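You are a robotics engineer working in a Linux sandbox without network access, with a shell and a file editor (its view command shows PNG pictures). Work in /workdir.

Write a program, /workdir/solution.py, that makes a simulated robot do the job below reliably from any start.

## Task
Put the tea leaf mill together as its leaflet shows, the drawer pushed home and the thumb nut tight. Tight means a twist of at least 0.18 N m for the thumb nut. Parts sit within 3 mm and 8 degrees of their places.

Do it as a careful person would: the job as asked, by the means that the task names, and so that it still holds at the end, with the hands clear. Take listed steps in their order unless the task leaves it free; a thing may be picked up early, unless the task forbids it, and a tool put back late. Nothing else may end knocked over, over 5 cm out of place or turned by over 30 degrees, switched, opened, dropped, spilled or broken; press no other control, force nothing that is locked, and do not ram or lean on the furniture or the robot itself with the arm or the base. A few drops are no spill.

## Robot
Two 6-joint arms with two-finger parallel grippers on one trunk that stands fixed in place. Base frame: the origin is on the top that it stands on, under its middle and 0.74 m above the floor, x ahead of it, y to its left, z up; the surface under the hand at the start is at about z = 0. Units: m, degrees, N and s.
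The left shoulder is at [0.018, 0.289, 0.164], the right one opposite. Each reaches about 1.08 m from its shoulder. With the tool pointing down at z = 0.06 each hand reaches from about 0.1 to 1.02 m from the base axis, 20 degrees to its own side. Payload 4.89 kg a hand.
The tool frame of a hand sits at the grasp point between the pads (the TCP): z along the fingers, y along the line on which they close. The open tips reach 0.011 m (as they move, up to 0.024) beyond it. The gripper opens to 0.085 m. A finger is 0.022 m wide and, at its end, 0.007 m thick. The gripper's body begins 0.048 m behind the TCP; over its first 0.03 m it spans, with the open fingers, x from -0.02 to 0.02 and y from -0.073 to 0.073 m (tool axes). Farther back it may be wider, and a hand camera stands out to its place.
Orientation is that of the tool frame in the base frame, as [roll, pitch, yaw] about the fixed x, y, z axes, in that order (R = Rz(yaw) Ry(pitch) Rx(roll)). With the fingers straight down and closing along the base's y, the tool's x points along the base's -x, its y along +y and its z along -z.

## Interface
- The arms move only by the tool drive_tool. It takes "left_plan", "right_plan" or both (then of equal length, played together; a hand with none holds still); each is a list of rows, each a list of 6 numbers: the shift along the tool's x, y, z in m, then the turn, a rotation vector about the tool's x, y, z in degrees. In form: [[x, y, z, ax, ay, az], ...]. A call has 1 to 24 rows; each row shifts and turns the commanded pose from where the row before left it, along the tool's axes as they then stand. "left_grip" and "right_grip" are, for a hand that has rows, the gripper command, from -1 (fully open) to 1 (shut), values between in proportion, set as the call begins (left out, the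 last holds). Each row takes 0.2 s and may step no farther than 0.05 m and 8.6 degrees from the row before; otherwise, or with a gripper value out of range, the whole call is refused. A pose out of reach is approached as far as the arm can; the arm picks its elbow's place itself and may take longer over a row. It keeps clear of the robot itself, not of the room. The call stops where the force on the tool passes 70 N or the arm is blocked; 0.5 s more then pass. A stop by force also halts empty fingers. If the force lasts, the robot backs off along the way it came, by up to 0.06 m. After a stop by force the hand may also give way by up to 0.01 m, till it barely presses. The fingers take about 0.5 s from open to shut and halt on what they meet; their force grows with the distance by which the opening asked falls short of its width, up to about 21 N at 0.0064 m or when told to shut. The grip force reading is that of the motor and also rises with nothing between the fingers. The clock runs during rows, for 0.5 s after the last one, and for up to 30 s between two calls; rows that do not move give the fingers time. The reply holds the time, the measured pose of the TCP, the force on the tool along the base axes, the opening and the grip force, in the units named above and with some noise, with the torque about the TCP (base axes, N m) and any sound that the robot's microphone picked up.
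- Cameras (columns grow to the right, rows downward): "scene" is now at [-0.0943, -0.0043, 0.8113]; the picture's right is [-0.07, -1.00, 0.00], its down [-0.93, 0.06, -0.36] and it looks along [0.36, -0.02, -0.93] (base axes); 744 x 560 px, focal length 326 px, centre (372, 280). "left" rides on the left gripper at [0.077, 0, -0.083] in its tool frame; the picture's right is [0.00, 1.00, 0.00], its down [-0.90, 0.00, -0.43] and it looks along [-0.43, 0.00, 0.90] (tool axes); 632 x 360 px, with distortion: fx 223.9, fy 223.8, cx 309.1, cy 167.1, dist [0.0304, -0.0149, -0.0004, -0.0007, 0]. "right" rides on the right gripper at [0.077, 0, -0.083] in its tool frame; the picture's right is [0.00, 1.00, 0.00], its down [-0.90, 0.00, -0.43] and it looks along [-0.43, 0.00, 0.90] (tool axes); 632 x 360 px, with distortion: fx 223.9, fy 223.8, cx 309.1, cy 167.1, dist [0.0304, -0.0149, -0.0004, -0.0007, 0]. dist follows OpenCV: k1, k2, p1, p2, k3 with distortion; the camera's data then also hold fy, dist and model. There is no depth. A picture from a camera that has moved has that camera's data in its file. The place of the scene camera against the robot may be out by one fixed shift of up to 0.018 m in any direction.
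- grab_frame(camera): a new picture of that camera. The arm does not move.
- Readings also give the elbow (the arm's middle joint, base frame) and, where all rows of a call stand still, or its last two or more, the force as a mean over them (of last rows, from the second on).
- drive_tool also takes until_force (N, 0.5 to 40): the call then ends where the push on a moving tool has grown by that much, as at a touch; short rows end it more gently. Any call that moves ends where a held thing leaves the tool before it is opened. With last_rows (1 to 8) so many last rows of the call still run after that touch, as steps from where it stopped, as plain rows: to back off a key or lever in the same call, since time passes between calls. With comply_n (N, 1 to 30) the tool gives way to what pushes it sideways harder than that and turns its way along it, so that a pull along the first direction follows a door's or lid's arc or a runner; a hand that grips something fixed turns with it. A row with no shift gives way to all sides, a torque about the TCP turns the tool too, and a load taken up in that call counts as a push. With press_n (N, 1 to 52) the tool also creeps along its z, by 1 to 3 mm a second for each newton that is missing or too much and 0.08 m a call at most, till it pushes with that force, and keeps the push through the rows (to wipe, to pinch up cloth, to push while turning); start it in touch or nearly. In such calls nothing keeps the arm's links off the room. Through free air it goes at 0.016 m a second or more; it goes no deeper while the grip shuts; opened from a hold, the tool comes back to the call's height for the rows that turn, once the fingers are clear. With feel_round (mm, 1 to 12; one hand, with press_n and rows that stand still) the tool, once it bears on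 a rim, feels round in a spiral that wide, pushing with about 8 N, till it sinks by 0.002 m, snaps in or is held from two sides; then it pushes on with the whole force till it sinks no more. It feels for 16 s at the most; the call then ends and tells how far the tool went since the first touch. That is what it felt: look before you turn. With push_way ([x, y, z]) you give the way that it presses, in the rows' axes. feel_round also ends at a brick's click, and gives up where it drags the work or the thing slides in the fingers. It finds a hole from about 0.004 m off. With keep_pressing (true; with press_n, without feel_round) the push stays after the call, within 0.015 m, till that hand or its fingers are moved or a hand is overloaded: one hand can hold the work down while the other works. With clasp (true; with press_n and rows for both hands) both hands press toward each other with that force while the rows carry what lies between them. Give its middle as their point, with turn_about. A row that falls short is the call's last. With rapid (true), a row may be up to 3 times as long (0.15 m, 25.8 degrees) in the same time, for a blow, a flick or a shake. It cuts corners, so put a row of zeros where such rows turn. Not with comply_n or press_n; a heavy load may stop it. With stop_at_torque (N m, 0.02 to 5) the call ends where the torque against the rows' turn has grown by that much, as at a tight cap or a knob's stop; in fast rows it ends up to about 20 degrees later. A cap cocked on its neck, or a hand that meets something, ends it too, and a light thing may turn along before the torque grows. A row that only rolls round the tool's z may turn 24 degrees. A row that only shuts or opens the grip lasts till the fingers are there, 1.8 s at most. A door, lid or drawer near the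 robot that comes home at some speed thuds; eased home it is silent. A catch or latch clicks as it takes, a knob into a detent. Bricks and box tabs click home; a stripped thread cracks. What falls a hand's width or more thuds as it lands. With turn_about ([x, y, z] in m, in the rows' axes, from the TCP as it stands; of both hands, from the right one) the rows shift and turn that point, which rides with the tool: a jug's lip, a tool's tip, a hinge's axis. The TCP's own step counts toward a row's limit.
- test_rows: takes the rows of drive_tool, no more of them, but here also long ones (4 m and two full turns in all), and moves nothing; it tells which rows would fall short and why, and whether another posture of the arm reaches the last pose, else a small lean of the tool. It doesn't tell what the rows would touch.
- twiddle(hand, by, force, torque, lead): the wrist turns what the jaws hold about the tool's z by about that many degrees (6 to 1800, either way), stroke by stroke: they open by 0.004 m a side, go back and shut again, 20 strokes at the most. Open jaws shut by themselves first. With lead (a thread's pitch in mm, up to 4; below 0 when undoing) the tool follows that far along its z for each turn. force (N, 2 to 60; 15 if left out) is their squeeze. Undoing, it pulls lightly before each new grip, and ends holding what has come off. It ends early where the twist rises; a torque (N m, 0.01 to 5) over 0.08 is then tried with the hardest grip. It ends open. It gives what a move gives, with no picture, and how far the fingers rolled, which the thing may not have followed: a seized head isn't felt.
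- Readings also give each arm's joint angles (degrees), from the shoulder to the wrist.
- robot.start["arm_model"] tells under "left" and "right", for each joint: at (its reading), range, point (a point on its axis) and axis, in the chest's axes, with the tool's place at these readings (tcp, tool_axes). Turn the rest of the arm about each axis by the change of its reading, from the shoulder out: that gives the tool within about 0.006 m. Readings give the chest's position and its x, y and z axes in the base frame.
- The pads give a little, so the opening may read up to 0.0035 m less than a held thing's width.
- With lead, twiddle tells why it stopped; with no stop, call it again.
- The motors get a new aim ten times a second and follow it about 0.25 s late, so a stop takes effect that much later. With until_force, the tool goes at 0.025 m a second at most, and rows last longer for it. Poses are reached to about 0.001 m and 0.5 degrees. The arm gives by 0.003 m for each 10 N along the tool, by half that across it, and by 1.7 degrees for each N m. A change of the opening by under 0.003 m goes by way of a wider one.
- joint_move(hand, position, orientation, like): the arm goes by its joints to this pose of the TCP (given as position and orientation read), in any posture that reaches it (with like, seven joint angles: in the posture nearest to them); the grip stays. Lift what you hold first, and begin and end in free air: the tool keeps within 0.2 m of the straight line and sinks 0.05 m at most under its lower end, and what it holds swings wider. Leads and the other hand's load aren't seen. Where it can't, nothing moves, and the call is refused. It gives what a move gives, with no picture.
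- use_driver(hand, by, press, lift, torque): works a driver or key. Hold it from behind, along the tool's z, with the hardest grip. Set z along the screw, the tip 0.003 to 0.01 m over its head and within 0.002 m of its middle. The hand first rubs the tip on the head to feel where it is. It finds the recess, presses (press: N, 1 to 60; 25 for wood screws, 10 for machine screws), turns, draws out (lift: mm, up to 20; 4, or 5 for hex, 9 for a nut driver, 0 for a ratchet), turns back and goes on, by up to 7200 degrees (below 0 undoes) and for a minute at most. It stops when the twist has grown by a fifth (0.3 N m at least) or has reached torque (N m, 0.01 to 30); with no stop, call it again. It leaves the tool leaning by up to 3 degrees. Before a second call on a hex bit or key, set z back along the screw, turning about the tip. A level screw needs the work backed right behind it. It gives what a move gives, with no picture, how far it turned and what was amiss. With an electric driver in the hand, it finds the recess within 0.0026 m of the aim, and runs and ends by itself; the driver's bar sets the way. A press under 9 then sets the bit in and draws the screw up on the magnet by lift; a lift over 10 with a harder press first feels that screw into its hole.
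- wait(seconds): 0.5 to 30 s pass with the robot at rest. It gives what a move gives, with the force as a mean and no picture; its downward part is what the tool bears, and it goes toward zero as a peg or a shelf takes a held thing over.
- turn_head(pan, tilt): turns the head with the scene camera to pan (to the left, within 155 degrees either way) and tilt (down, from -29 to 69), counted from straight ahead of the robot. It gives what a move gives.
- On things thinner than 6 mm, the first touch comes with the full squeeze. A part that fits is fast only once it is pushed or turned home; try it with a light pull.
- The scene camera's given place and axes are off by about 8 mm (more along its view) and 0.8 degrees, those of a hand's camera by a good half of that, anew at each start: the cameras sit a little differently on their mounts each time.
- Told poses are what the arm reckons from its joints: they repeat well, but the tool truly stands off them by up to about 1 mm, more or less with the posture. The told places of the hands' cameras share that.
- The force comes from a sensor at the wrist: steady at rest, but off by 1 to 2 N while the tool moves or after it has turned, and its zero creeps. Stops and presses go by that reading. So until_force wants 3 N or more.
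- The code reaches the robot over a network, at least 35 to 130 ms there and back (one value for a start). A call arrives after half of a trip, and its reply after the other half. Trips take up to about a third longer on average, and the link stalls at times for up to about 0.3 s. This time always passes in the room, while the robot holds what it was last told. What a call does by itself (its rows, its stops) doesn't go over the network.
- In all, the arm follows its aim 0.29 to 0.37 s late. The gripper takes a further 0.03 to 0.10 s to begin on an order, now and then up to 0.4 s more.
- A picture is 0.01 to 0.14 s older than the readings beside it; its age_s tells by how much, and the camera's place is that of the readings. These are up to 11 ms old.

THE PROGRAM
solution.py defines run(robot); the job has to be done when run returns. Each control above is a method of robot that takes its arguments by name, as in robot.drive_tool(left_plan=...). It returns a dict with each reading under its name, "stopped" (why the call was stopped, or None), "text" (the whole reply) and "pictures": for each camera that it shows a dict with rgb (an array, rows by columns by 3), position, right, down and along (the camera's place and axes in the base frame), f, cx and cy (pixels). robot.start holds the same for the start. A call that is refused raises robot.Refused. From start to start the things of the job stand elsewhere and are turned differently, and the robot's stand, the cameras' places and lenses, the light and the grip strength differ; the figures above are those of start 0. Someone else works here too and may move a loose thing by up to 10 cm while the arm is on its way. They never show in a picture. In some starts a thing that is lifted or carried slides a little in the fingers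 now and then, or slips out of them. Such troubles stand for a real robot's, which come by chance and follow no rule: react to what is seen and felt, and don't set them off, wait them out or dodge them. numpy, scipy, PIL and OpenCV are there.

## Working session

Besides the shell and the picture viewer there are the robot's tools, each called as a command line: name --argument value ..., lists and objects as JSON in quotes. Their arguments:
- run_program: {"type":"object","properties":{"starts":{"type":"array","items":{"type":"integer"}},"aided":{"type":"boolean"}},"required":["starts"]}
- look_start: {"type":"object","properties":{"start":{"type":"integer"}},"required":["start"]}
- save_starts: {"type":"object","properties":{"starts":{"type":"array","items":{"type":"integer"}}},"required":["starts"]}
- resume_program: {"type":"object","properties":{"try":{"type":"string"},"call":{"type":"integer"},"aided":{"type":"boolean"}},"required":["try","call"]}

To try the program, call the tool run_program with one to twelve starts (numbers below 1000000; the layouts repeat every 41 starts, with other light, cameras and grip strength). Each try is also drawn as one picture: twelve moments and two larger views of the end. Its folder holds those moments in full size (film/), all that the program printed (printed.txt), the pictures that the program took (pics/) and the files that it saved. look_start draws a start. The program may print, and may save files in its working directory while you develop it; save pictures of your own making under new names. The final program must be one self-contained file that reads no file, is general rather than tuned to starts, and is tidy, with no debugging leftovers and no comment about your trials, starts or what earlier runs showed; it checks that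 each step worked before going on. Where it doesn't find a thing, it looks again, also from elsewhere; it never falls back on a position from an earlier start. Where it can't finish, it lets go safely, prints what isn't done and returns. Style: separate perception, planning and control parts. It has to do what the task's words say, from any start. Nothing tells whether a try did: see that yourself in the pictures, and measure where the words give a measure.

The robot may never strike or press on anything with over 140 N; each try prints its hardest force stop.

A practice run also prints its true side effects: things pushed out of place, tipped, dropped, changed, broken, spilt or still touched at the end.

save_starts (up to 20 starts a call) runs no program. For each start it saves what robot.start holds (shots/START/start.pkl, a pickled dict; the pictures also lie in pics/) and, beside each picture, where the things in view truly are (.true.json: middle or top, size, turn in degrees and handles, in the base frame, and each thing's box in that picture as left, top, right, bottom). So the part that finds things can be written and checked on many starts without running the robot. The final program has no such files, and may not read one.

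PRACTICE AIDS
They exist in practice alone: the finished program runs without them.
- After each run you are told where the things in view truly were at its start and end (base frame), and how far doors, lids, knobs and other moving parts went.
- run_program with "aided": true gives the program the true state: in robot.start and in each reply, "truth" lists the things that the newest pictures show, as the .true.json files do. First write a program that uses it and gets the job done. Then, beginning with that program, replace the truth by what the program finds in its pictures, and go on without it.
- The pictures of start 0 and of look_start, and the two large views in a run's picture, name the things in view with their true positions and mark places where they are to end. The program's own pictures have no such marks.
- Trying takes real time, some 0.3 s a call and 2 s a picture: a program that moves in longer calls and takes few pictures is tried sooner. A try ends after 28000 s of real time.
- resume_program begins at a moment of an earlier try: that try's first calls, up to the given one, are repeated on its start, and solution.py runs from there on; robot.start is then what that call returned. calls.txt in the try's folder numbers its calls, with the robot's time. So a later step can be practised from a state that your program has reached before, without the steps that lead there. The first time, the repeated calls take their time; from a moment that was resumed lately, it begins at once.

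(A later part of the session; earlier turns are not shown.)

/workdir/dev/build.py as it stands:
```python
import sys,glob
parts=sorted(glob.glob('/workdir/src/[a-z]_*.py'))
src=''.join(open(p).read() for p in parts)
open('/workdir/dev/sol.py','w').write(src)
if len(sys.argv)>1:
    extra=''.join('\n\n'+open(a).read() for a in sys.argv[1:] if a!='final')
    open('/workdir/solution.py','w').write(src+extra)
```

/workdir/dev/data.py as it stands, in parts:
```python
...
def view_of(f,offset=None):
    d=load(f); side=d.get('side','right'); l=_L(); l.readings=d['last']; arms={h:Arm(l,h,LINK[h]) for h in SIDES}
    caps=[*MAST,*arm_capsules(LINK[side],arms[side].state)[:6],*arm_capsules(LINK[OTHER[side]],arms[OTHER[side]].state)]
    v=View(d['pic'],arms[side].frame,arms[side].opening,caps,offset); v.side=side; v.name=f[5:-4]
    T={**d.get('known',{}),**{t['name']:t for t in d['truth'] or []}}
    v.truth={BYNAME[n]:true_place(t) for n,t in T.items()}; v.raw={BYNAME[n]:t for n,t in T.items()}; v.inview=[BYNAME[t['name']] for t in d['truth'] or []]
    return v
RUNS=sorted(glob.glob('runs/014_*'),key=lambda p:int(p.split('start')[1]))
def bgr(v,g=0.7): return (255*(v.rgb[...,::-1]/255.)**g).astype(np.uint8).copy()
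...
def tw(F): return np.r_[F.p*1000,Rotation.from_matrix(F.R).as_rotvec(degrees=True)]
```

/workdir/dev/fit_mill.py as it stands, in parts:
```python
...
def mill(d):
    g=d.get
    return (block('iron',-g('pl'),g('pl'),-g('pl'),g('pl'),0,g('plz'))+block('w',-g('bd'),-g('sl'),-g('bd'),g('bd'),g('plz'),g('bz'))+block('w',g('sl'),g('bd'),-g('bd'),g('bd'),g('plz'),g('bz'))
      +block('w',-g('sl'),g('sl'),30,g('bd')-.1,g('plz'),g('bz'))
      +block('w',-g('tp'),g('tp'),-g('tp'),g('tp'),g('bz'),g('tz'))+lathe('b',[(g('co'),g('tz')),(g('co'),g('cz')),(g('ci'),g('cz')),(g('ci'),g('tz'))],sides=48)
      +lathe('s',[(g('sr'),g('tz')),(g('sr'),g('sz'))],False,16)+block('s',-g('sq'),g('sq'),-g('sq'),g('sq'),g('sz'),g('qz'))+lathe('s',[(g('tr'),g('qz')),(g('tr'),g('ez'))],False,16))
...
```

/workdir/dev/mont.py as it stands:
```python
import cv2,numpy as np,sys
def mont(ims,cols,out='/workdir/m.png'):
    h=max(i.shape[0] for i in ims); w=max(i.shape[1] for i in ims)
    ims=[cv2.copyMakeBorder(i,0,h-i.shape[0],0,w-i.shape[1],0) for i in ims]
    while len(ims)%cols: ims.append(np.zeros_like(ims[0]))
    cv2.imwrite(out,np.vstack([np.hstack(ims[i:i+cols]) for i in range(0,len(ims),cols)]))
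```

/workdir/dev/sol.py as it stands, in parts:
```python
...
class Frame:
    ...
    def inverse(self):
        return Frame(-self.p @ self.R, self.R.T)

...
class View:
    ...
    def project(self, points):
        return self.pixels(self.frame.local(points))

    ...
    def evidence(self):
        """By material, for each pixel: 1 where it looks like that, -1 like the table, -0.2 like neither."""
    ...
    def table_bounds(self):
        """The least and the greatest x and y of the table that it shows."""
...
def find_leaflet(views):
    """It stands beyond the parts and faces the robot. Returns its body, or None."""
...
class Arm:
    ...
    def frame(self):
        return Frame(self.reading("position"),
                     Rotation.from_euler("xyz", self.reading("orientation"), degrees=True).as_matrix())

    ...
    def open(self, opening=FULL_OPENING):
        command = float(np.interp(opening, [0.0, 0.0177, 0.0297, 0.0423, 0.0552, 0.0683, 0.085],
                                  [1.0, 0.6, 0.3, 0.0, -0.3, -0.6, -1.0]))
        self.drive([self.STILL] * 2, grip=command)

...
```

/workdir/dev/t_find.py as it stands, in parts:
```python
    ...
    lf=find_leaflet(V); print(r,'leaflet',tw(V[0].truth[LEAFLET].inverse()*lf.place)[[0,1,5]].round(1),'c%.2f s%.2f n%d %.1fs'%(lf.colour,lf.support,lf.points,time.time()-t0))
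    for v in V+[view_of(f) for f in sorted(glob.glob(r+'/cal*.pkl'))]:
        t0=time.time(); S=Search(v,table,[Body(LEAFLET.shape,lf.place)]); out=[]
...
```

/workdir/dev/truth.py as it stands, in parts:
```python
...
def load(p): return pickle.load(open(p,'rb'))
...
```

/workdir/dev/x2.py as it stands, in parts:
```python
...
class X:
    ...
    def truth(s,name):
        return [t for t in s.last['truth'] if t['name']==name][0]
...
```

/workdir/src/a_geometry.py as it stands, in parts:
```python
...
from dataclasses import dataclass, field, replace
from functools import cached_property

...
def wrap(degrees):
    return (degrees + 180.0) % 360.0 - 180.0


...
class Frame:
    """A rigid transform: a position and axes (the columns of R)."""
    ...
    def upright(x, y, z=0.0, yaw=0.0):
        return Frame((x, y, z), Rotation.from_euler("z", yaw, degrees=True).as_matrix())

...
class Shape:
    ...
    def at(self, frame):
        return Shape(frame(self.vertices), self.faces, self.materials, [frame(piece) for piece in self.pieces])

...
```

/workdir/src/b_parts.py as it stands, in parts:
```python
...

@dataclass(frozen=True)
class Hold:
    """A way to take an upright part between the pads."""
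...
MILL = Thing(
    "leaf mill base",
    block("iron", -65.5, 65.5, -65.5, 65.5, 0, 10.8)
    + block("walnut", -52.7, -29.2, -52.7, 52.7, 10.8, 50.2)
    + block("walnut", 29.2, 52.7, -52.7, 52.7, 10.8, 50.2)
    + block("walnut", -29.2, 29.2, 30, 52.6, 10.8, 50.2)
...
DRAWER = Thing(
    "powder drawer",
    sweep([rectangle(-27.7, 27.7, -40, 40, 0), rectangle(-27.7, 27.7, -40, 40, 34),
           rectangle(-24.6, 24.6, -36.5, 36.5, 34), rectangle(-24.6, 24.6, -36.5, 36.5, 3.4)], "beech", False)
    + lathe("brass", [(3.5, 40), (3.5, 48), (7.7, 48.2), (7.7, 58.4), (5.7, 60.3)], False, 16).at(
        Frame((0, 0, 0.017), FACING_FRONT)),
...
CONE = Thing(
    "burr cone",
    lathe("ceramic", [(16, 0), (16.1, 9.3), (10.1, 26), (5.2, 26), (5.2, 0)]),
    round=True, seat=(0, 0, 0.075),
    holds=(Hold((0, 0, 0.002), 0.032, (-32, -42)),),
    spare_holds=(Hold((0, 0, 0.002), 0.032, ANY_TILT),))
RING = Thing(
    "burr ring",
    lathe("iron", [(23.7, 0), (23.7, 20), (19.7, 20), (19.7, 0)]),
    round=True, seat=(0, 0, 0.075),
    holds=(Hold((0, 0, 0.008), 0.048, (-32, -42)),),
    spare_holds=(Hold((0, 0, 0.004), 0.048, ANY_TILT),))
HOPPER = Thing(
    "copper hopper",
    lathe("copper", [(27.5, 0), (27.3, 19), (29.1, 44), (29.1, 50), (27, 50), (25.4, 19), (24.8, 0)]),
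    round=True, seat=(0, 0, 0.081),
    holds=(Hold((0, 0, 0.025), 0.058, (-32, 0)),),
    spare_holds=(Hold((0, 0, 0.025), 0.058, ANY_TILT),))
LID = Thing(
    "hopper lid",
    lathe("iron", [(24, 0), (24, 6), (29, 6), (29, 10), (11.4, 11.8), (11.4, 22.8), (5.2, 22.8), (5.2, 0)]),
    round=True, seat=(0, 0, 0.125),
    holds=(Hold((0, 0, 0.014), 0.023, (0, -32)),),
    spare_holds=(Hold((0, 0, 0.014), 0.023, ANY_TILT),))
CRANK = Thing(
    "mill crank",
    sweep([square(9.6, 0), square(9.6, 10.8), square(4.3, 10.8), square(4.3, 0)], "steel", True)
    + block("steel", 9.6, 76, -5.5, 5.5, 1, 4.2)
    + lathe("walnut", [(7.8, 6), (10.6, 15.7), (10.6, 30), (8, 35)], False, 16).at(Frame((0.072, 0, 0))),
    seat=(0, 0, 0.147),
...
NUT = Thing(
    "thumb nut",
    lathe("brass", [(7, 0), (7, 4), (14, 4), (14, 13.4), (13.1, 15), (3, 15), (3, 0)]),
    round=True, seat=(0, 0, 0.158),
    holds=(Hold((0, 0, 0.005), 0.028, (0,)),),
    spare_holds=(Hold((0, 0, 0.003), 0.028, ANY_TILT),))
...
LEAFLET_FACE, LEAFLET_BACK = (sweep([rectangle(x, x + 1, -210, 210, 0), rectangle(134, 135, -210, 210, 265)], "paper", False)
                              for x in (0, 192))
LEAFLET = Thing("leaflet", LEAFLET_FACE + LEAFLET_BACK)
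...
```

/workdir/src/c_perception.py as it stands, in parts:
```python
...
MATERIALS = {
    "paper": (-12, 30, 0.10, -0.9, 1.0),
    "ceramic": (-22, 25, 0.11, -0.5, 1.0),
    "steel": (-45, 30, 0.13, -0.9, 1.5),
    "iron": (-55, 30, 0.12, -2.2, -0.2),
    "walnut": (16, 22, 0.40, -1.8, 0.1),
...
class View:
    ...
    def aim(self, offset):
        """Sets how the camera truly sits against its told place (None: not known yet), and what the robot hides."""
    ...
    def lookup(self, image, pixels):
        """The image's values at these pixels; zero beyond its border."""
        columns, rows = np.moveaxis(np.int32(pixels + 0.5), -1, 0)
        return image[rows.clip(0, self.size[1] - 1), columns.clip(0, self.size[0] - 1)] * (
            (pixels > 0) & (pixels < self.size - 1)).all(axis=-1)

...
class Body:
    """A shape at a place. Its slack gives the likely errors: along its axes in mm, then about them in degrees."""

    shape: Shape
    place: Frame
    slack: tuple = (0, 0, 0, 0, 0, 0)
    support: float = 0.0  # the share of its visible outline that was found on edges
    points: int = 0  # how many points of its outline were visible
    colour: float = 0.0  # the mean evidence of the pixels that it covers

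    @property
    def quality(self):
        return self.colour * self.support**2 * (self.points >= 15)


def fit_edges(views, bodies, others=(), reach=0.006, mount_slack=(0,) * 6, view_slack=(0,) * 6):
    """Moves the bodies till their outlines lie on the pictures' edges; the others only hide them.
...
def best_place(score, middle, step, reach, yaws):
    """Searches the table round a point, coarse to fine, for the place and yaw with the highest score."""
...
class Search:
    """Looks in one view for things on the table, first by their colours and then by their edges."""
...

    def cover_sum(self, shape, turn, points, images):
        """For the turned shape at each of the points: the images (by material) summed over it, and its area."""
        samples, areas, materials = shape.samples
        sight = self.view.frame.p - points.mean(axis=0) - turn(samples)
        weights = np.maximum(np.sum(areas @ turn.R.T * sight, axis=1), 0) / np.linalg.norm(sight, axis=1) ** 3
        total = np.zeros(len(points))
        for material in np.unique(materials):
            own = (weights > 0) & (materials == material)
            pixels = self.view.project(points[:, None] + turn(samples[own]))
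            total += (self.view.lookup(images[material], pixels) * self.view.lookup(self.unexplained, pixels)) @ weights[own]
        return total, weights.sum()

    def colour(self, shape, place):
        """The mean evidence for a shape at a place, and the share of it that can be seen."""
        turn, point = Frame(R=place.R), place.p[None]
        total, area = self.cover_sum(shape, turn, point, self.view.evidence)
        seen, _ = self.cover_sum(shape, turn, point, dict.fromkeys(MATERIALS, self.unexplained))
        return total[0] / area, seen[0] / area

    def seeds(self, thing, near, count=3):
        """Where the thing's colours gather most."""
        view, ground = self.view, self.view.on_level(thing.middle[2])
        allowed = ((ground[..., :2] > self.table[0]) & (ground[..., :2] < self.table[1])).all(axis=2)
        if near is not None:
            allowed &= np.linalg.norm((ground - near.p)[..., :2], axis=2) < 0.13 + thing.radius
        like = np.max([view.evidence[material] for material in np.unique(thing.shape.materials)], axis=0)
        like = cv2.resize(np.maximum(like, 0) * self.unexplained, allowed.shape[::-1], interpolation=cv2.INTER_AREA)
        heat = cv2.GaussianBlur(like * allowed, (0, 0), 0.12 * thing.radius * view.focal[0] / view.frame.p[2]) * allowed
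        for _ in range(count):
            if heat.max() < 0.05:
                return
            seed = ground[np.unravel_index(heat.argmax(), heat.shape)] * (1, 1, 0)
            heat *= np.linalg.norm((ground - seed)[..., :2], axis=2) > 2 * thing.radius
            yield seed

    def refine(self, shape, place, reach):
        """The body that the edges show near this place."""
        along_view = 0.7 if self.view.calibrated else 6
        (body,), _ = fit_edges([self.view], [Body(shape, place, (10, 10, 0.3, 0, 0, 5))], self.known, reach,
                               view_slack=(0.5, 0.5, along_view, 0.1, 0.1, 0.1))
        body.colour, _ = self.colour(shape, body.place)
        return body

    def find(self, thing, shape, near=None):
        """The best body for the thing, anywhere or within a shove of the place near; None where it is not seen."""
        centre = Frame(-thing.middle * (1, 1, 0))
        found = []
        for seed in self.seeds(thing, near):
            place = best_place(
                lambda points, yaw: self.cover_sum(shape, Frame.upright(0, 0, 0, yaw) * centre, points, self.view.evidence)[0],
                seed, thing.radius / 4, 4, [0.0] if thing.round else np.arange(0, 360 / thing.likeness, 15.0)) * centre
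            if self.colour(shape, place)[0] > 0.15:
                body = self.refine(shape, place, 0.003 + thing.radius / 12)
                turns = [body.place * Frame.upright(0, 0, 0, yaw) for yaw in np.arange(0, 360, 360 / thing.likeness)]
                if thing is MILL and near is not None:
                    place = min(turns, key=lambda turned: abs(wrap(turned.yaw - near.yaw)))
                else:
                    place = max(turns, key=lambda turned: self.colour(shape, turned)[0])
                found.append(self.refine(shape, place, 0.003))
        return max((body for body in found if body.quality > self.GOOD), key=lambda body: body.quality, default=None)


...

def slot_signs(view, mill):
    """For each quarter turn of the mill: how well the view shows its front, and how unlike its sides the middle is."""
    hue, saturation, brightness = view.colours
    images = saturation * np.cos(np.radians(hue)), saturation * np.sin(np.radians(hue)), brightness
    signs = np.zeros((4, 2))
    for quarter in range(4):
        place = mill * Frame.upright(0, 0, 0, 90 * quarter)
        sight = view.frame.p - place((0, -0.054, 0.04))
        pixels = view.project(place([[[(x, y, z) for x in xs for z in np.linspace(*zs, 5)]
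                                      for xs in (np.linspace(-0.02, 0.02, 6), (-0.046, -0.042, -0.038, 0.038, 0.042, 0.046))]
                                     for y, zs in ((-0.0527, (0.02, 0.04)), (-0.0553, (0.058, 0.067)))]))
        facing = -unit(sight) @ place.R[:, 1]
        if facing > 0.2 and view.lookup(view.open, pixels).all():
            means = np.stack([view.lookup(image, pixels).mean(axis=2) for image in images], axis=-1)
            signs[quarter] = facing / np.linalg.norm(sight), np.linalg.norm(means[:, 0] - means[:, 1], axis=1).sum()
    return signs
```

View /workdir/start0/pics/000_scene.png

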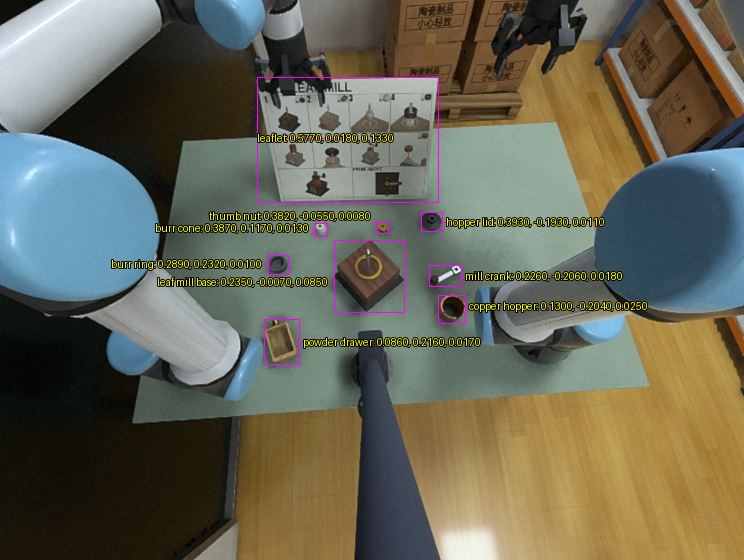

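```bash
cd /workdir && python3 dev/build.py && cat > dev/t_leaf.py <<'EOF'
from data import *
import time,sys
ims=[]
for r in RUNS:
    s=int(r.split('start')[1])
    V=[view_of(f) for f in sorted(glob.glob(r+'/survey*.pkl'))]
    t0=time.time()
    lf=find_leaflet(V); T=V[0].truth[LEAFLET]; print(r,'leaflet',tw(T)[[0,1,5]].round(0),tw(T.inverse()*lf.place)[[0,1,5]].round(1),'c%.2f s%.2f n%d %.1fs'%(lf.colour,lf.support,lf.points,time.time()-t0))
    if s in (2,3,9,18):
        for v in V:
            im=bgr(v); ev=((v.evidence['paper']+1)*127*v.open).astype(np.uint8); ev=cv2.cvtColor(ev,cv2.COLOR_GRAY2BGR)
            for F,c in((T,(0,255,0)),(lf.place,(0,0,255))):
                for m in (im,ev): cv2.polylines(m,[cv2.convexHull(np.int32(v.project(F(LEAFLET_FACE.vertices))))],True,c,1)
            ims+=[cv2.resize(m,None,fx=.7,fy=.7,interpolation=cv2.INTER_AREA) for m in(im,ev)]
mont(ims,4)
EOF
rm -f m.png; python3 dev/t_leaf.py
```

```text
runs/014_start1 leaflet [486. -38.  -3.] [10.3  1.4 -2. ] c0.89 s0.76 n265 0.6s
runs/014_start2 leaflet [497. 205.   0.] [-2.8 99.9 -0.5] c0.76 s0.69 n130 0.6s
runs/014_start3 leaflet [477.  80.   3.] [ 43.5 181.8 -29.9] c0.45 s0.26 n195 0.6s
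runs/014_start4 leaflet [526. -71.   1.] [ 5.4 -0.8 -1.6] c0.89 s0.94 n177 0.5s
runs/014_start5 leaflet [463.   2.  -2.] [0.2 3.5 0.5] c0.84 s0.82 n320 0.6s
runs/014_start7 leaflet [456. -92.   4.] [ 2.  -4.5  0.6] c0.87 s0.66 n256 0.5s
runs/014_start9 leaflet [462. 225.   0.] [-11.3 107.4 -23.5] c0.58 s0.22 n303 0.5s
runs/014_start10 leaflet [479.   1.   9.] [-5.2  2.7  0.3] c0.90 s0.85 n322 0.5s
runs/014_start12 leaflet [ 488. -106.    8.] [ 2.4 -1.4  1.9] c0.87 s0.83 n179 0.6s
runs/014_start16 leaflet [507. -99.   6.] [ 0.3  3.3 -0. ] c0.89 s0.80 n181 0.6s
runs/014_start18 leaflet [476.  73.  -3.] [ 26.7 192.8 -26.8] c0.48 s0.25 n208 0.6s
runs/014_start28 leaflet [502.  95.  -8.] [ 6.  -4.8  0. ] c0.85 s0.84 n172 0.5s
```

View /workdir/m.png

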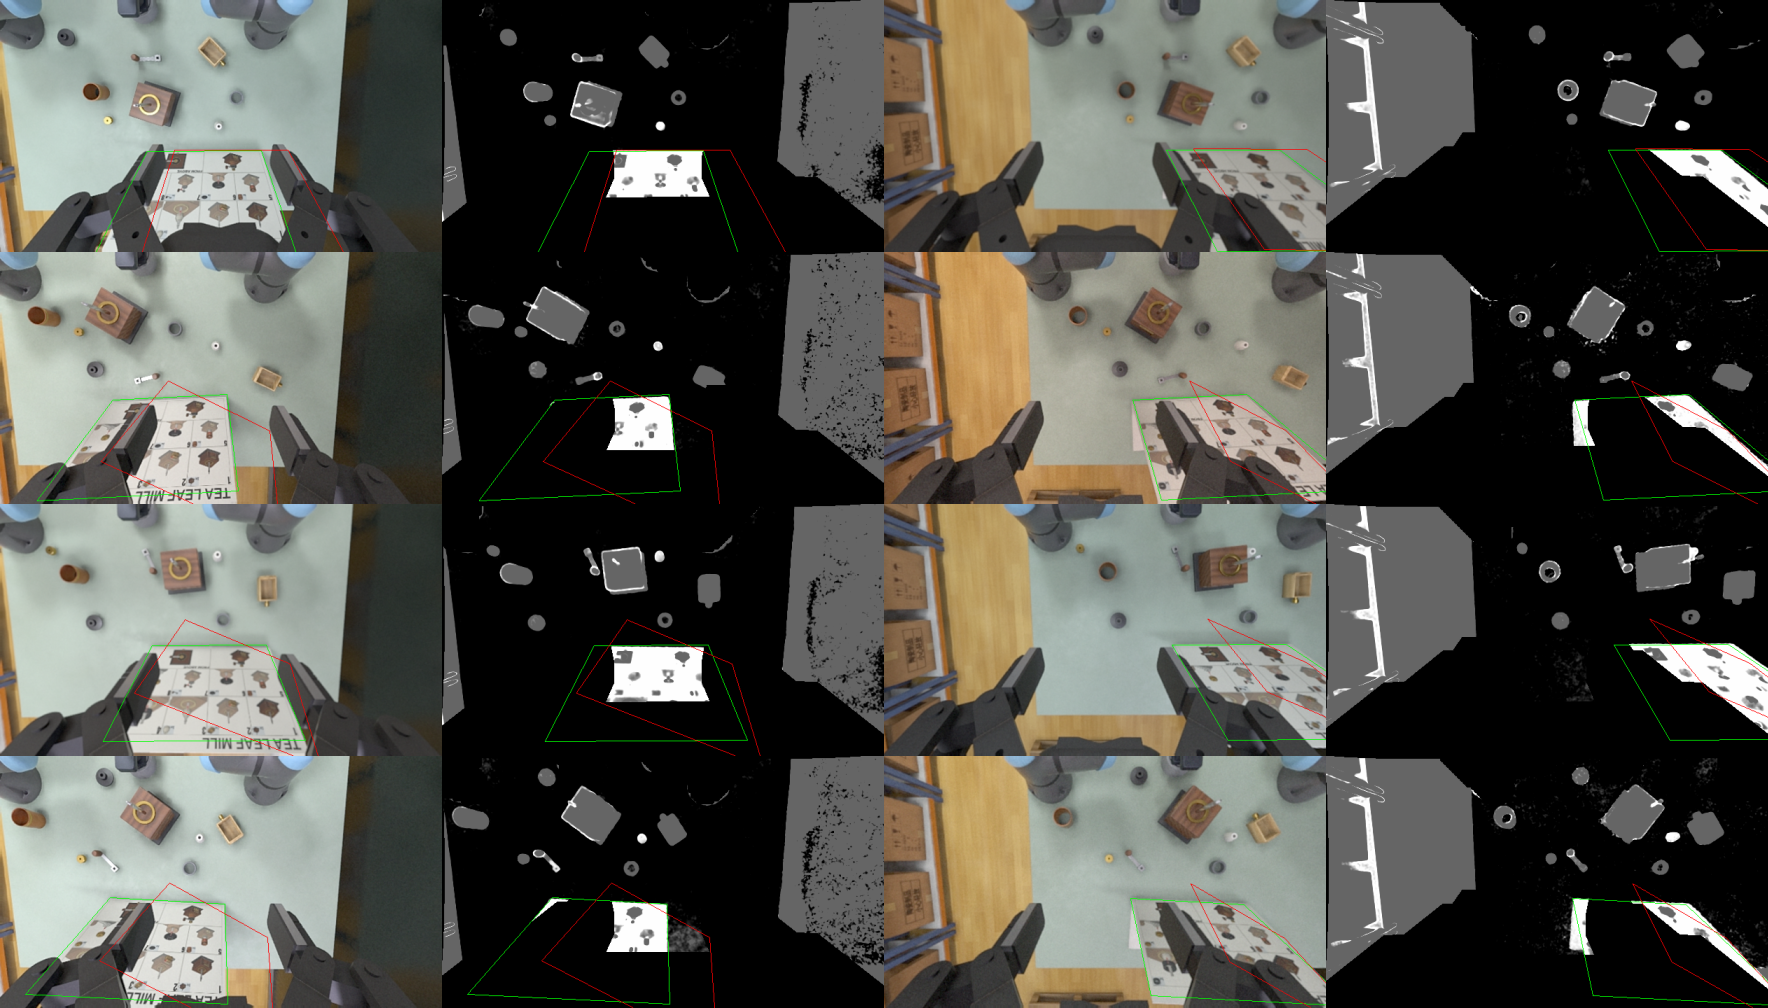

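```bash
cd /workdir && python3 - <<'EOF'
import re
p='src/a_geometry.py'; s=open(p).read()
s=s.replace("from functools import cached_property","from functools import cache, cached_property")
open(p,'w').write(s)

p='src/b_parts.py'; s=open(p).read()
old=s[s.index("@dataclass\nclass World:"):]
new='''@cache
def mill_shape(fitted):
    return sum((part.shape.at(Frame(part.seat)) for part in fitted), MILL.shape)


@dataclass
class Load:
    """A part in a hand."""

    part: Thing
    hold: Hold
    in_tool: Frame


@dataclass
class World:
    """What is known of the room. Places are frames in the robot's base frame."""

    wall: float = 0.52  # y of the wall along the table's left edge; at the least, just beyond the left arm's foot
    table: np.ndarray = None  # its least and its greatest x and y
    places: dict = field(default_factory=dict)  # thing: where it stands or lies by itself
    last_seen: dict = field(default_factory=dict)  # the same, also for things that have gone from there
    loads: dict = field(default_factory=dict)  # side: what that hand holds
    fitted: tuple = ()

    @property
    def floor(self):
        """The height above which a hand is clear of all that is low, or not found yet."""
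        return 0.3 if LEAFLET not in self.places else 0.06 if MILL in self.places else 0.2

    def loose(self, thing):
        return thing not in self.fitted and all(load.part is not thing for load in self.loads.values())

    def put(self, thing, place):
        self.places[thing] = self.last_seen[thing] = place

    def shape(self, thing):
        return mill_shape(self.fitted) if thing is MILL else thing.shape

    def seat(self, part):
        return self.places[MILL] * Frame(part.seat)

    def everything(self):
        return {**self.places, **{part: self.seat(part) for part in self.fitted if MILL in self.places}}
'''
s=s.replace(old,new); open(p,'w').write(s)

p='src/c_perception.py'; s=open(p).read()
s=s.replace('''    colour: float = 0.0  # the mean evidence of the pixels that it covers

    @property
    def quality(self):
        return self.colour * self.support**2 * (self.points >= 15)
''','''    colour: float = 0.0  # the mean evidence of the pixels that it covers
    share: float = 0.0  # how much of it can be seen

    @property
    def quality(self):
        return self.colour * self.support**2 * min(self.share / 0.5, 1) * (self.points >= 15)
''')
old=s[s.index("    def cover_sum("):s.index("    def seeds(")]
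new='''    def cover_sum(self, shape, turn, points, images):
        """For the turned shape at each of the points: the images (by material) summed over it, and its apparent area."""
        samples, areas, materials = shape.samples
        spots = points[:, None] + turn(samples)
        sight = self.view.frame.p - spots
        weights = np.maximum(np.sum(areas @ turn.R.T * sight, axis=2), 0) / np.linalg.norm(sight, axis=2) ** 3
        pixels = self.view.project(spots)
        values = np.zeros(weights.shape)
        for material in np.unique(materials):
            values[:, materials == material] = self.view.lookup(images[material], pixels[:, materials == material])
        return np.sum(values * self.view.lookup(self.unexplained, pixels) * weights, axis=1), weights.sum(axis=1)

    def colour(self, shape, place):
        """The mean evidence for a shape at a place, and the share of it that can be seen."""
        turn, point = Frame(R=place.R), place.p[None]
        (total,), (area,) = self.cover_sum(shape, turn, point, self.view.evidence)
        (seen,), _ = self.cover_sum(shape, turn, point, dict.fromkeys(MATERIALS, self.unexplained))
        return total / max(seen, 1e-9), seen / area

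'''
s=s.replace(old,new)
s=s.replace("        body.colour, _ = self.colour(shape, body.place)\n","        body.colour, body.share = self.colour(shape, body.place)\n")
old=s[s.index("    def find(self, thing"):s.index("def slot_signs")]
new='''    def find(self, thing, shape, near=None, yaw=None):
        """The best body for the thing, anywhere or within a shove of the place near; None where it is not seen.

        Of turns that look much the same it takes the one nearest to the yaw, if that is given.
        """
        centre = Frame(-thing.middle * (1, 1, 0))
        found = []
        for seed in self.seeds(thing, near):
            place = best_place(
                lambda points, turn: self.cover_sum(shape, Frame.upright(0, 0, 0, turn) * centre, points, self.view.evidence)[0],
                seed, thing.radius / 4, 4, [0.0] if thing.round else np.arange(0, 360 / thing.likeness, 15.0)) * centre
            if np.prod(self.colour(shape, place)) > 0.12:
                body = self.refine(shape, place, 0.003 + thing.radius / 12)
                turns = [body.place * Frame.upright(0, 0, 0, turn) for turn in np.arange(0, 360, 360 / thing.likeness)]
                if yaw is None:
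                    place = max(turns, key=lambda turned: self.colour(shape, turned)[0])
                else:
                    place = min(turns, key=lambda turned: abs(wrap(turned.yaw - yaw)))
                found.append(self.refine(shape, place, 0.003))
        return max((body for body in found if body.quality > self.GOOD), key=lambda body: body.quality, default=None)


def find_leaflet(views):
    """It stands beyond the parts and faces the robot. Returns its place, or None."""
    searches = [Search(view, None) for view in views]
    place = best_place(lambda points, yaw: sum(
        search.cover_sum(LEAFLET_FACE, Frame.upright(0, 0, 0, yaw), points, search.view.evidence)[0] for search in searches),
        np.array([0.5, 0, 0]), 0.035, 9, np.arange(-30.0, 31, 10))
    (body,), _ = fit_edges(views, [Body(LEAFLET_FACE, place, (15, 15, 0, 0, 0, 3))], reach=0.015,
                           view_slack=(4, 4, 5, 0.5, 0.5, 0.5))
    colours, shares = np.transpose([search.colour(LEAFLET_FACE, body.place) for search in searches])
    return body.place if colours @ shares > 0.4 * max(shares.sum(), 0.5) else None


SEARCH_ORDER = (MILL, DRAWER, HOPPER, LID, RING, CRANK, CONE, NUT)  # the large and plain ones first


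def bodies_of(world, but=()):
    return [Body(world.shape(thing), place) for thing, place in world.places.items() if thing not in but]


def take_in(world, view, held=()):
    """Brings the world up to date with a view, in which the held bodies hide some of it. Returns what it shows."""
    shown = {}
    for thing in filter(world.loose, SEARCH_ORDER):
        search = Search(view, world.table, [*bodies_of(world, but=[thing]), *held])
        shape, believed = world.shape(thing), world.places.get(thing)
        body, colour, share = None, 0, 1
        if believed is not None:
            colour, share = search.colour(shape, believed)
            if share < 0.2:
                continue
            body = search.refine(shape, believed, 0.004 if view.calibrated else 0.012)
        if body is None or body.quality < 0.4:
            last = world.last_seen.get(thing)
            other = search.find(thing, shape, believed, last.yaw if thing is MILL and last else None)
            if other and (body is None or other.quality > body.quality + 0.05):
                body = other
        if body and body.quality > 0.15:
            world.put(thing, Frame.upright(*body.place.p[:2], 0, body.place.yaw))
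            shown[thing] = body
        elif colour < -0.3 and share > 0.4:
            del world.places[thing]
    return shown


def calibrate(world, views):
    """How the camera of these views of the mill truly sits against its told place; None if they do not agree."""
    places = [take_in(world, view).get(MILL) for view in views]
    if not all(places):
        return None
    middle = Frame(np.mean([body.place.p for body in places], axis=0) * (1, 1, 0), world.places[MILL].R)
    (mill,), mount = fit_edges(views, [Body(world.shape(MILL), middle, (10, 10, 0, 0, 0, 3))], bodies_of(world, but=[MILL]),
                               0.014, mount_slack=(6, 6, 6, 1, 1, 1))
    world.put(MILL, mill.place)
    for reach in (0.005, 0.003):
        things = set()
        for view in views:
            view.aim(mount)
            things.update(take_in(world, view))
        bodies = [Body(world.shape(thing), world.places[thing], (5, 5, 0, 0, 0, 3)) for thing in things & {*world.places}]
        _, change = fit_edges(views, bodies, bodies_of(world, but=things), reach,
                              mount_slack=(4, 4, 4, 0.8, 0.8, 0.8), view_slack=(0.4, 0.4, 0.4, 0.07, 0.07, 0.07))
        mount = mount * change
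    for view in views:
        view.aim(mount)
    places = [take_in(world, view).get(MILL) for view in views]
    agree = all(places) and np.ptp([body.place.p for body in places], axis=0).max() < 0.003
    return mount if agree else None


'''
s=s.replace(old,new); open(p,'w').write(s)
EOF
python3 dev/build.py; python3 -c "
import pickle,sys; sys.path.insert(0,'dev')
g=pickle.load(open('dev/gold.pkl','rb')); print(type(g), g.keys() if hasattr(g,'keys') else len(g))
"; grep -n "gold" -B3 -A3 dev/bundle.py | head -40
```

```text
<class 'dict'> dict_keys(['off', 'frames', 'places'])
86-for k in('cal0','cal1','cal2','cal3'): print(k,J[[k in v.name for v in views]].mean(0),J[[k in v.name for v in views]].std(0))
87-pickle.dump({t.name:{k:D0[t][k]+x[i] for k,i in zip(B[t][1],idx[t.name])} for t in B},open('dev/dims.pkl','wb'))
88-for v in views: setv(v)
89:pickle.dump(dict(off={r:OFF[r]*Frame.twist(x[idx[r]]) for r in OFF},frames={v.name:v.frame for v in views},places={v.name:{t.name:place(v,t) for t in v.things} for v in views}),open('dev/gold.pkl','wb'))
90-ims=[]
91-for t in STEPS:
92-    c=sorted([v for v in views if t in v.things and v.lookup(v.open,v.project(v.truth[t](t.middle)))],key=lambda v:np.linalg.norm(v.truth[t].p-v.frame.p))
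```

```bash
cd /workdir && cat > dev/t_cal.py <<'EOF'
from data import *
import time,sys
G=load('dev/gold.pkl')
for r in RUNS[int(sys.argv[1])::2]:
    S=[view_of(f) for f in sorted(glob.glob(r+'/survey*.pkl'))]
    V=[view_of(f) for f in sorted(glob.glob(r+'/cal*.pkl'))]; t0=time.time()
    W=World(); Bd=np.array([v.table_bounds() for v in S]); W.table=np.array([Bd[:,0].min(0),Bd[:,1].max(0)]); W.put(LEAFLET,S[0].truth[LEAFLET])
    for v in S: take_in(W,v)
    t1=time.time(); n0=len(W.places)
    m=calibrate(W,V); t2=time.time()
    if m is None: print(r,'FAILED'); continue
    T=V[-1].truth
    print(r,n0,'off',tw(m).round(1),'vs gold',tw(G['off'][r].inverse()*m).round(2),'%.1f %.1fs'%(t1-t0,t2-t1))
    print('     ',' | '.join('%s %s'%(t.name.split()[-1],(W.places[t].p-T[t].p)[:2].round(4)*1000) if t in W.places else t.name+' MISSING' for t in SEARCH_ORDER))
    for f in sorted(glob.glob(r+'/hover*.pkl'),key=os.path.getmtime):
        v=view_of(f,m)
        if v.side!='right': continue
        t0=time.time(); sh=take_in(W,v); out=[]
        for t in SEARCH_ORDER:
            if t not in W.places: out.append(t.name.split()[-1]+' GONE'); continue
            e=np.linalg.norm((W.places[t].p-v.truth[t].p)[:2])*1000
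            if t in sh or e>4: out.append('%s %s%.1f q%.2f'%(t.name.split()[-1],'XXX' if e>4 else '',e,sh[t].quality if t in sh else -1))
        print('       ',f.split('_')[-1][:-4],'%.1fs'%(time.time()-t0),' | '.join(out))
EOF
export OMP_NUM_THREADS=1; (python3 dev/t_cal.py 0 > /tmp/a.txt 2>&1 & python3 dev/t_cal.py 1 > /tmp/b.txt 2>&1; wait); cat /tmp/a.txt /tmp/b.txt
```

```text
runs/014_start1 9 off [ 0.8 -5.5  3.3 -0.1 -0.2 -0.3] vs gold [-0.74 -0.95 -0.33 -0.16  0.29 -0.1 ] 3.5 9.0s
      base [-0.8  0.9] | drawer [-1.7  0.3] | hopper [-0.3  2. ] | lid [-1.5  0.9] | ring [-1.9  1.4] | crank [-2.   1.6] | cone [-0.9  3.5] | nut [-0.7  1.9]
        drawer 0.5s drawer 1.8 q0.71 | hopper 0.9 q0.76 | lid 0.9 q0.33 | ring 2.2 q0.53
        cone 0.3s drawer 1.7 q0.54 | hopper 1.1 q0.57 | cone 1.7 q0.74
        ring 0.6s base 1.2 q0.20 | drawer 1.8 q0.53 | lid 0.9 q0.55 | ring 1.7 q0.58
        hopper 0.2s drawer 1.9 q0.74 | hopper 0.9 q0.81 | ring 3.1 q0.60
        lid 0.9s base 1.5 q0.33 | drawer XXX4.3 q0.38 | lid 1.0 q0.59 | ring 1.7 q0.66
        crank 0.7s base 1.2 q0.38 | drawer XXX4.3 q-1.00 | crank 1.5 q0.76 | nut 1.6 q0.49
runs/014_start3 9 off [-0.5 -1.8  2.4 -0.1  0.6 -0. ] vs gold [-1.01  0.93 -0.1   0.16  0.17  0.2 ] 3.3 7.8s
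      base [ 1.7 -0.4] | drawer [ 0.3 -4. ] | hopper [ 1.6 -0.1] | lid [ 0.9 -0.8] | ring [ 1.6 -0.6] | crank [ 1.4 -1.3] | cone [ 1.8 -0. ] | nut [ 1.9 -0.6]
        drawer 0.2s drawer 1.7 q0.55
        cone 0.5s ring 0.6 q0.23 | crank 0.4 q0.41 | cone 0.7 q0.69
        ring 0.4s base 0.6 q0.49 | ring 0.6 q0.44 | crank 1.1 q0.52 | cone 0.7 q0.49 | nut 1.0 q0.62
        hopper 0.2s hopper 1.0 q0.81 | nut 1.7 q0.61
        lid 2.4s base 0.4 q0.26 | lid 1.1 q0.87 | ring 1.5 q0.61 | crank 1.8 q0.32
        crank 0.9s base 0.3 q0.25 | crank 2.0 q0.65
        nut 1.2s base 1.2 q0.36 | hopper 0.7 q0.75 | lid 1.0 q0.71 | nut 1.0 q0.73
runs/014_start5 9 off [-4.4 -1.5 -0.8 -0.5 -0.2  0.4] vs gold [-0.59 -1.58  0.27 -0.36  0.21  0.03] 4.4 10.6s
      base [-0.3  1.4] | drawer [-0.4  1. ] | hopper [1.1 0.9] | lid [-0.8  1.6] | ring [-0.5  1. ] | crank [-1.3  1.1] | cone [-1.6  0.2] | nut [-1.1  2.3]
        drawer 0.3s base XXX70.6 q-1.00 | drawer 1.1 q0.54 | hopper 2.5 q0.72 | ring 0.8 q0.55 | crank 2.5 q0.53 | cone 2.4 q0.42
        cone 0.6s base 0.8 q0.40 | hopper 0.4 q0.61 | crank 1.2 q0.80 | cone 0.7 q0.69
        ring 0.3s drawer 1.1 q0.67 | ring 0.6 q0.51 | crank 1.8 q0.62 | cone 1.7 q0.40
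        hopper 0.4s base 0.9 q0.43 | hopper 1.0 q0.93 | lid 0.8 q0.67 | crank 2.1 q0.53
        lid 0.2s lid 0.1 q0.85 | nut 1.2 q0.84
        crank 0.6s base 1.2 q0.25 | drawer 0.9 q0.62 | ring 0.8 q0.50 | crank 1.6 q0.87 | cone 1.5 q0.79
        nut 0.3s hopper 1.0 q0.73 | lid 0.1 q0.73 | nut 0.8 q0.81
runs/014_start9 9 off [ 1.1  2.5  2.1 -0.  -0.4  0.1] vs gold [-0.09  0.64  0.35  0.2  -0.02  0.06] 3.2 7.8s
      base [-0.7 -0.4] | drawer [ 1.6 -1.1] | hopper [-0.7 -0.7] | lid [-2.  -0.3] | ring [-0. -1.] | crank [ 0.5 -0.6] | cone [ 0.1 -0.6] | nut [-1.   1.1]
        ring 0.9s base 1.2 q0.33 | drawer 0.8 q0.34 | ring 1.6 q0.50 | cone 0.3 q0.66
        hopper 0.5s hopper 0.9 q0.59 | crank 2.1 q0.44 | nut 0.8 q0.84
        lid 0.2s hopper 0.6 q0.44 | lid 1.2 q0.83
        crank 0.4s base 0.6 q0.50 | hopper 1.1 q0.55 | crank 0.8 q0.83 | nut 1.3 q0.53
        nut 0.2s nut 0.3 q0.75
runs/014_start12 9 off [ 1.1  2.7  0.3 -0.3  0.2 -0.7] vs gold [ 0.6  -0.52 -0.26 -0.03 -0.14  0.05] 4.3 8.0s
      base [-0.8  1. ] | drawer [-0.4  1.1] | hopper [-1.6  1. ] | lid [-1.2  0.9] | ring [-0.5  2.3] | crank [-1.7  0.4] | cone [-0.9  0.8] | nut [-7.2  1.1]
        drawer 0.4s base 1.2 q0.25 | drawer 0.7 q0.57 | nut XXX7.2 q-1.00
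        cone 0.5s base 1.5 q0.24 | drawer 1.3 q0.55 | ring 1.4 q0.50 | cone 1.9 q0.65 | nut XXX7.2 q-1.00
        ring 0.2s drawer 1.5 q0.43 | ring 1.9 q0.54 | cone 2.0 q0.61 | nut XXX7.2 q-1.00
        hopper 0.4s hopper 1.5 q0.70 | lid 1.2 q0.70 | crank 0.5 q0.62 | nut XXX7.2 q-1.00
        lid 0.8s base 1.5 q0.30 | hopper 1.6 q0.62 | lid 1.4 q0.82 | crank 1.6 q0.63 | nut 1.1 q0.77
        crank 0.2s lid 1.3 q0.76 | crank 0.9 q0.84
        nut 0.2s hopper 1.3 q0.58 | nut 1.1 q0.72
runs/014_start18 9 off [-1.1 -0.   5.  -0.3  0.1  0.2] vs gold [-0.52  0.05 -0.16  0.03  0.11 -0.02] 3.1 10.3s
      base [-1.3  0.9] | drawer [-1.6 -0.3] | hopper [-1.7  1.3] | lid [-1.  1.] | ring [-1.1  1. ] | crank [-2.5  1.2] | cone [-2.   0.3] | nut [-2.3  1.6]
        drawer 0.4s drawer 1.9 q0.48 | cone 2.3 q0.58
        cone 0.7s base 2.0 q0.35 | drawer 2.1 q0.75 | ring 1.5 q0.46 | cone 2.3 q0.78
        ring 0.8s base 3.4 q0.20 | drawer 1.7 q0.65 | ring 2.0 q0.55 | crank 2.4 q0.27 | cone 2.7 q0.76
        hopper 0.3s hopper 1.4 q0.94 | lid 1.9 q0.28
        lid 0.4s base 1.8 q0.15 | lid 1.1 q0.80 | crank 3.8 q0.62 | nut 2.5 q0.75
        crank 0.4s base 2.1 q0.39 | crank 1.9 q0.72 | nut 1.6 q0.70
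        nut 0.4s hopper 1.9 q0.79 | lid 1.3 q0.59 | crank 1.5 q0.83 | nut 1.3 q0.92
runs/014_start2 9 off [ 0.3  2.3 -2.4 -0.5  0.5 -0.5] vs gold [-1.03  1.11 -0.39  0.11  0.17  0.07] 3.3 9.0s
      base [ 0.2 -1.1] | drawer [0.9 0.3] | hopper [-0.9 -0.4] | lid [-6.1 -2.2] | ring [1.1 0.5] | crank [ 0.6 -0.1] | cone [ 0.4 -0.3] | nut [-0.6 -0.4]
        drawer 1.2s base 1.5 q0.20 | drawer 1.1 q0.54 | lid XXX6.5 q-1.00 | crank 0.7 q0.35
        cone 0.2s drawer 1.0 q0.55 | lid XXX6.5 q-1.00 | ring 1.1 q0.64 | cone 1.0 q0.75
        ring 0.4s drawer 0.4 q0.65 | lid XXX6.5 q-1.00 | ring 0.9 q0.35 | cone 1.3 q0.68
        hopper 0.4s base 1.6 q0.46 | hopper 1.2 q0.59 | lid 0.5 q0.85 | nut 1.3 q0.87
        lid 0.2s hopper 0.8 q0.62 | lid 0.5 q0.81 | nut 1.3 q0.74
        crank 1.8s base 1.8 q0.33 | crank 1.0 q0.77
        nut 0.5s hopper 1.5 q0.82 | lid 0.7 q0.33 | nut 1.1 q0.78
runs/014_start4 9 off [ 2.1 -1.8  1.  -0.1  0.  -0.1] vs gold [-0.16  0.11  0.39  0.08  0.   -0.09] 3.6 11.2s
      base [-0.2 -1. ] | drawer [ 1.  -1.7] | hopper [-0.4 -0.5] | lid [-0.1 -0. ] | ring [ 0.  -0.9] | crank [-1.3 -1.6] | cone [0.8 4.2] | nut [-0.5 -0.6]
        drawer 0.5s base XXX79.1 q-1.00 | drawer 2.2 q0.59 | lid 0.8 q0.41 | cone 0.1 q0.82
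        cone 0.4s base XXX79.1 q-1.00 | drawer 2.1 q0.52 | cone 0.8 q0.74
        ring 1.4s base 1.9 q0.42 | drawer 2.0 q0.37 | ring 0.7 q0.45 | cone 0.5 q0.42
        hopper 0.3s hopper 0.8 q0.87 | lid 0.9 q0.73 | crank 1.4 q0.49
        lid 0.7s hopper 1.4 q0.51 | lid 1.6 q0.90 | crank 1.9 q0.21 | nut 1.7 q0.77
        crank 0.3s hopper 1.2 q0.51 | lid 0.8 q0.65 | crank 1.2 q0.83 | nut 1.8 q0.68
        nut 0.9s drawer 2.0 q0.20 | hopper 0.6 q0.62 | nut 0.6 q0.70
runs/014_start7 9 off [-0.2  0.8 -0.1 -0.2 -0.3 -0. ] vs gold [ 0.26 -0.3   0.2  -0.04 -0.09  0.  ] 3.2 6.1s
      base [-0.2  0. ] | drawer [ 0.8 -0.1] | hopper [-0.9  0.4] | lid [0.1 1. ] | ring [-0.5 -0. ] | crank [-0.4  1.2] | cone [-0.1 -0.4] | nut [-0.6  0.9]
        drawer 0.3s drawer 0.8 q0.44 | ring 1.1 q0.52 | cone 1.0 q0.75
        cone 0.7s base 1.6 q0.50 | drawer 0.6 q0.28 | ring 1.1 q0.45 | cone 1.0 q0.66
        ring 0.4s base 3.0 q0.30 | ring 1.4 q0.44 | cone 0.8 q0.71
        hopper 0.6s hopper 0.7 q0.77 | lid 0.4 q0.73 | crank 1.2 q0.35 | nut 0.7 q0.72
        lid 0.5s hopper 0.6 q0.63 | lid 0.7 q0.89 | crank 1.5 q0.32 | nut 0.4 q0.89
        crank 0.6s crank 0.3 q0.81 | nut 0.8 q0.82
        nut 1.0s lid 0.5 q0.58 | crank 0.3 q0.25 | nut 0.5 q0.75
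runs/014_start10 9 off [ 1.5  2.3  0.5 -0.4  0.1  0.6] vs gold [-0.45 -0.45  0.5  -0.09  0.11  0.14] 3.7 9.0s
      base [-1.  2.] | drawer [-1.5  1.9] | hopper [-1.2  1.4] | lid [-0.6  3.5] | ring [0.  1.2] | crank [-0.1  2.4] | cone [-1.3  0.7] | nut [-1.4  1.2]
        drawer 0.3s base XXX81.9 q-1.00 | drawer 1.7 q0.55 | hopper 0.9 q0.59 | lid 2.0 q0.77 | crank 1.0 q0.52
        cone 0.5s base 1.5 q0.59 | ring 0.9 q0.47 | cone 1.2 q0.86 | nut 1.7 q0.83
        ring 0.3s base 1.1 q0.44 | ring 1.1 q0.43 | nut 2.6 q0.82
        hopper 0.7s base 1.8 q0.32 | drawer 1.3 q0.77 | hopper 1.2 q0.76 | lid 1.9 q0.70 | nut 1.5 q0.71
        lid 0.2s drawer 1.9 q0.76 | lid 1.5 q0.70 | crank 0.6 q0.57
        nut 0.6s base 1.8 q0.51 | drawer 2.2 q0.31 | hopper 1.7 q0.60 | ring 1.4 q0.47 | cone 1.2 q0.80 | nut 1.3 q0.75
runs/014_start16 9 off [-0.6  4.9 12.2  0.   0.  -0.2] vs gold [-0.23 -0.76  0.16 -0.17  0.05  0.17] 3.3 7.4s
      base [0.5 0. ] | drawer [-0.2 -0.6] | hopper [-0.7 -0.3] | lid [-0.6 -0.1] | ring [ 0.5 -0.3] | crank [-0.5 -1.9] | cone [ 0.9 -0.3] | nut [-0.4 -0.2]
        cone 0.2s base XXX63.4 q-1.00 | crank 0.1 q0.73 | cone 0.5 q0.71
        ring 0.6s base 0.8 q0.30 | ring 0.8 q0.54 | crank 0.5 q0.54 | nut 0.3 q0.47
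        hopper 0.7s base 0.2 q0.37 | hopper 0.7 q0.66 | lid 1.3 q0.85 | nut 1.4 q0.69
        lid 0.4s base 0.6 q0.19 | hopper 0.6 q0.72 | lid 0.8 q0.79
        crank 0.7s ring 0.5 q0.34 | crank 0.4 q0.83 | cone 0.6 q0.73 | nut 0.2 q0.86
        nut 0.7s base 0.2 q0.38 | drawer 0.7 q0.66 | hopper 0.4 q0.56 | ring 0.9 q0.46 | crank 0.8 q0.63 | cone 0.9 q0.49 | nut 0.3 q0.78
runs/014_start28 9 off [-0.4 -0.2  2.4  0.1  0.1  0.2] vs gold [ 0.17 -0.47  0.16 -0.16 -0.06  0.13] 3.6 7.6s
      base [1.8 0.1] | drawer [-3.5 -1.1] | hopper [-0.9 -1.6] | lid [ 0.1 -0.6] | ring [ 1.2 -0.7] | crank [ 1.7 -0.6] | cone [ 2.5 -1.3] | nut [0.8 0.4]
        drawer 0.4s base 1.4 q0.43 | drawer 3.2 q0.45 | hopper 0.5 q0.71 | ring 1.4 q0.47 | crank 0.4 q0.83
        cone 0.2s crank 0.1 q0.51 | cone 0.9 q0.74
        ring 0.3s drawer XXX4.7 q0.45 | ring 0.7 q0.61
        hopper 0.3s base 0.4 q0.45 | drawer 3.8 q0.59 | hopper 0.8 q0.74 | nut 1.1 q0.58
        lid 0.2s lid 1.3 q0.85 | nut 1.4 q0.88
        crank 0.6s base 1.2 q0.32 | drawer 3.4 q0.71 | hopper 1.0 q0.65 | crank 1.9 q0.67 | cone 2.7 q0.61
```

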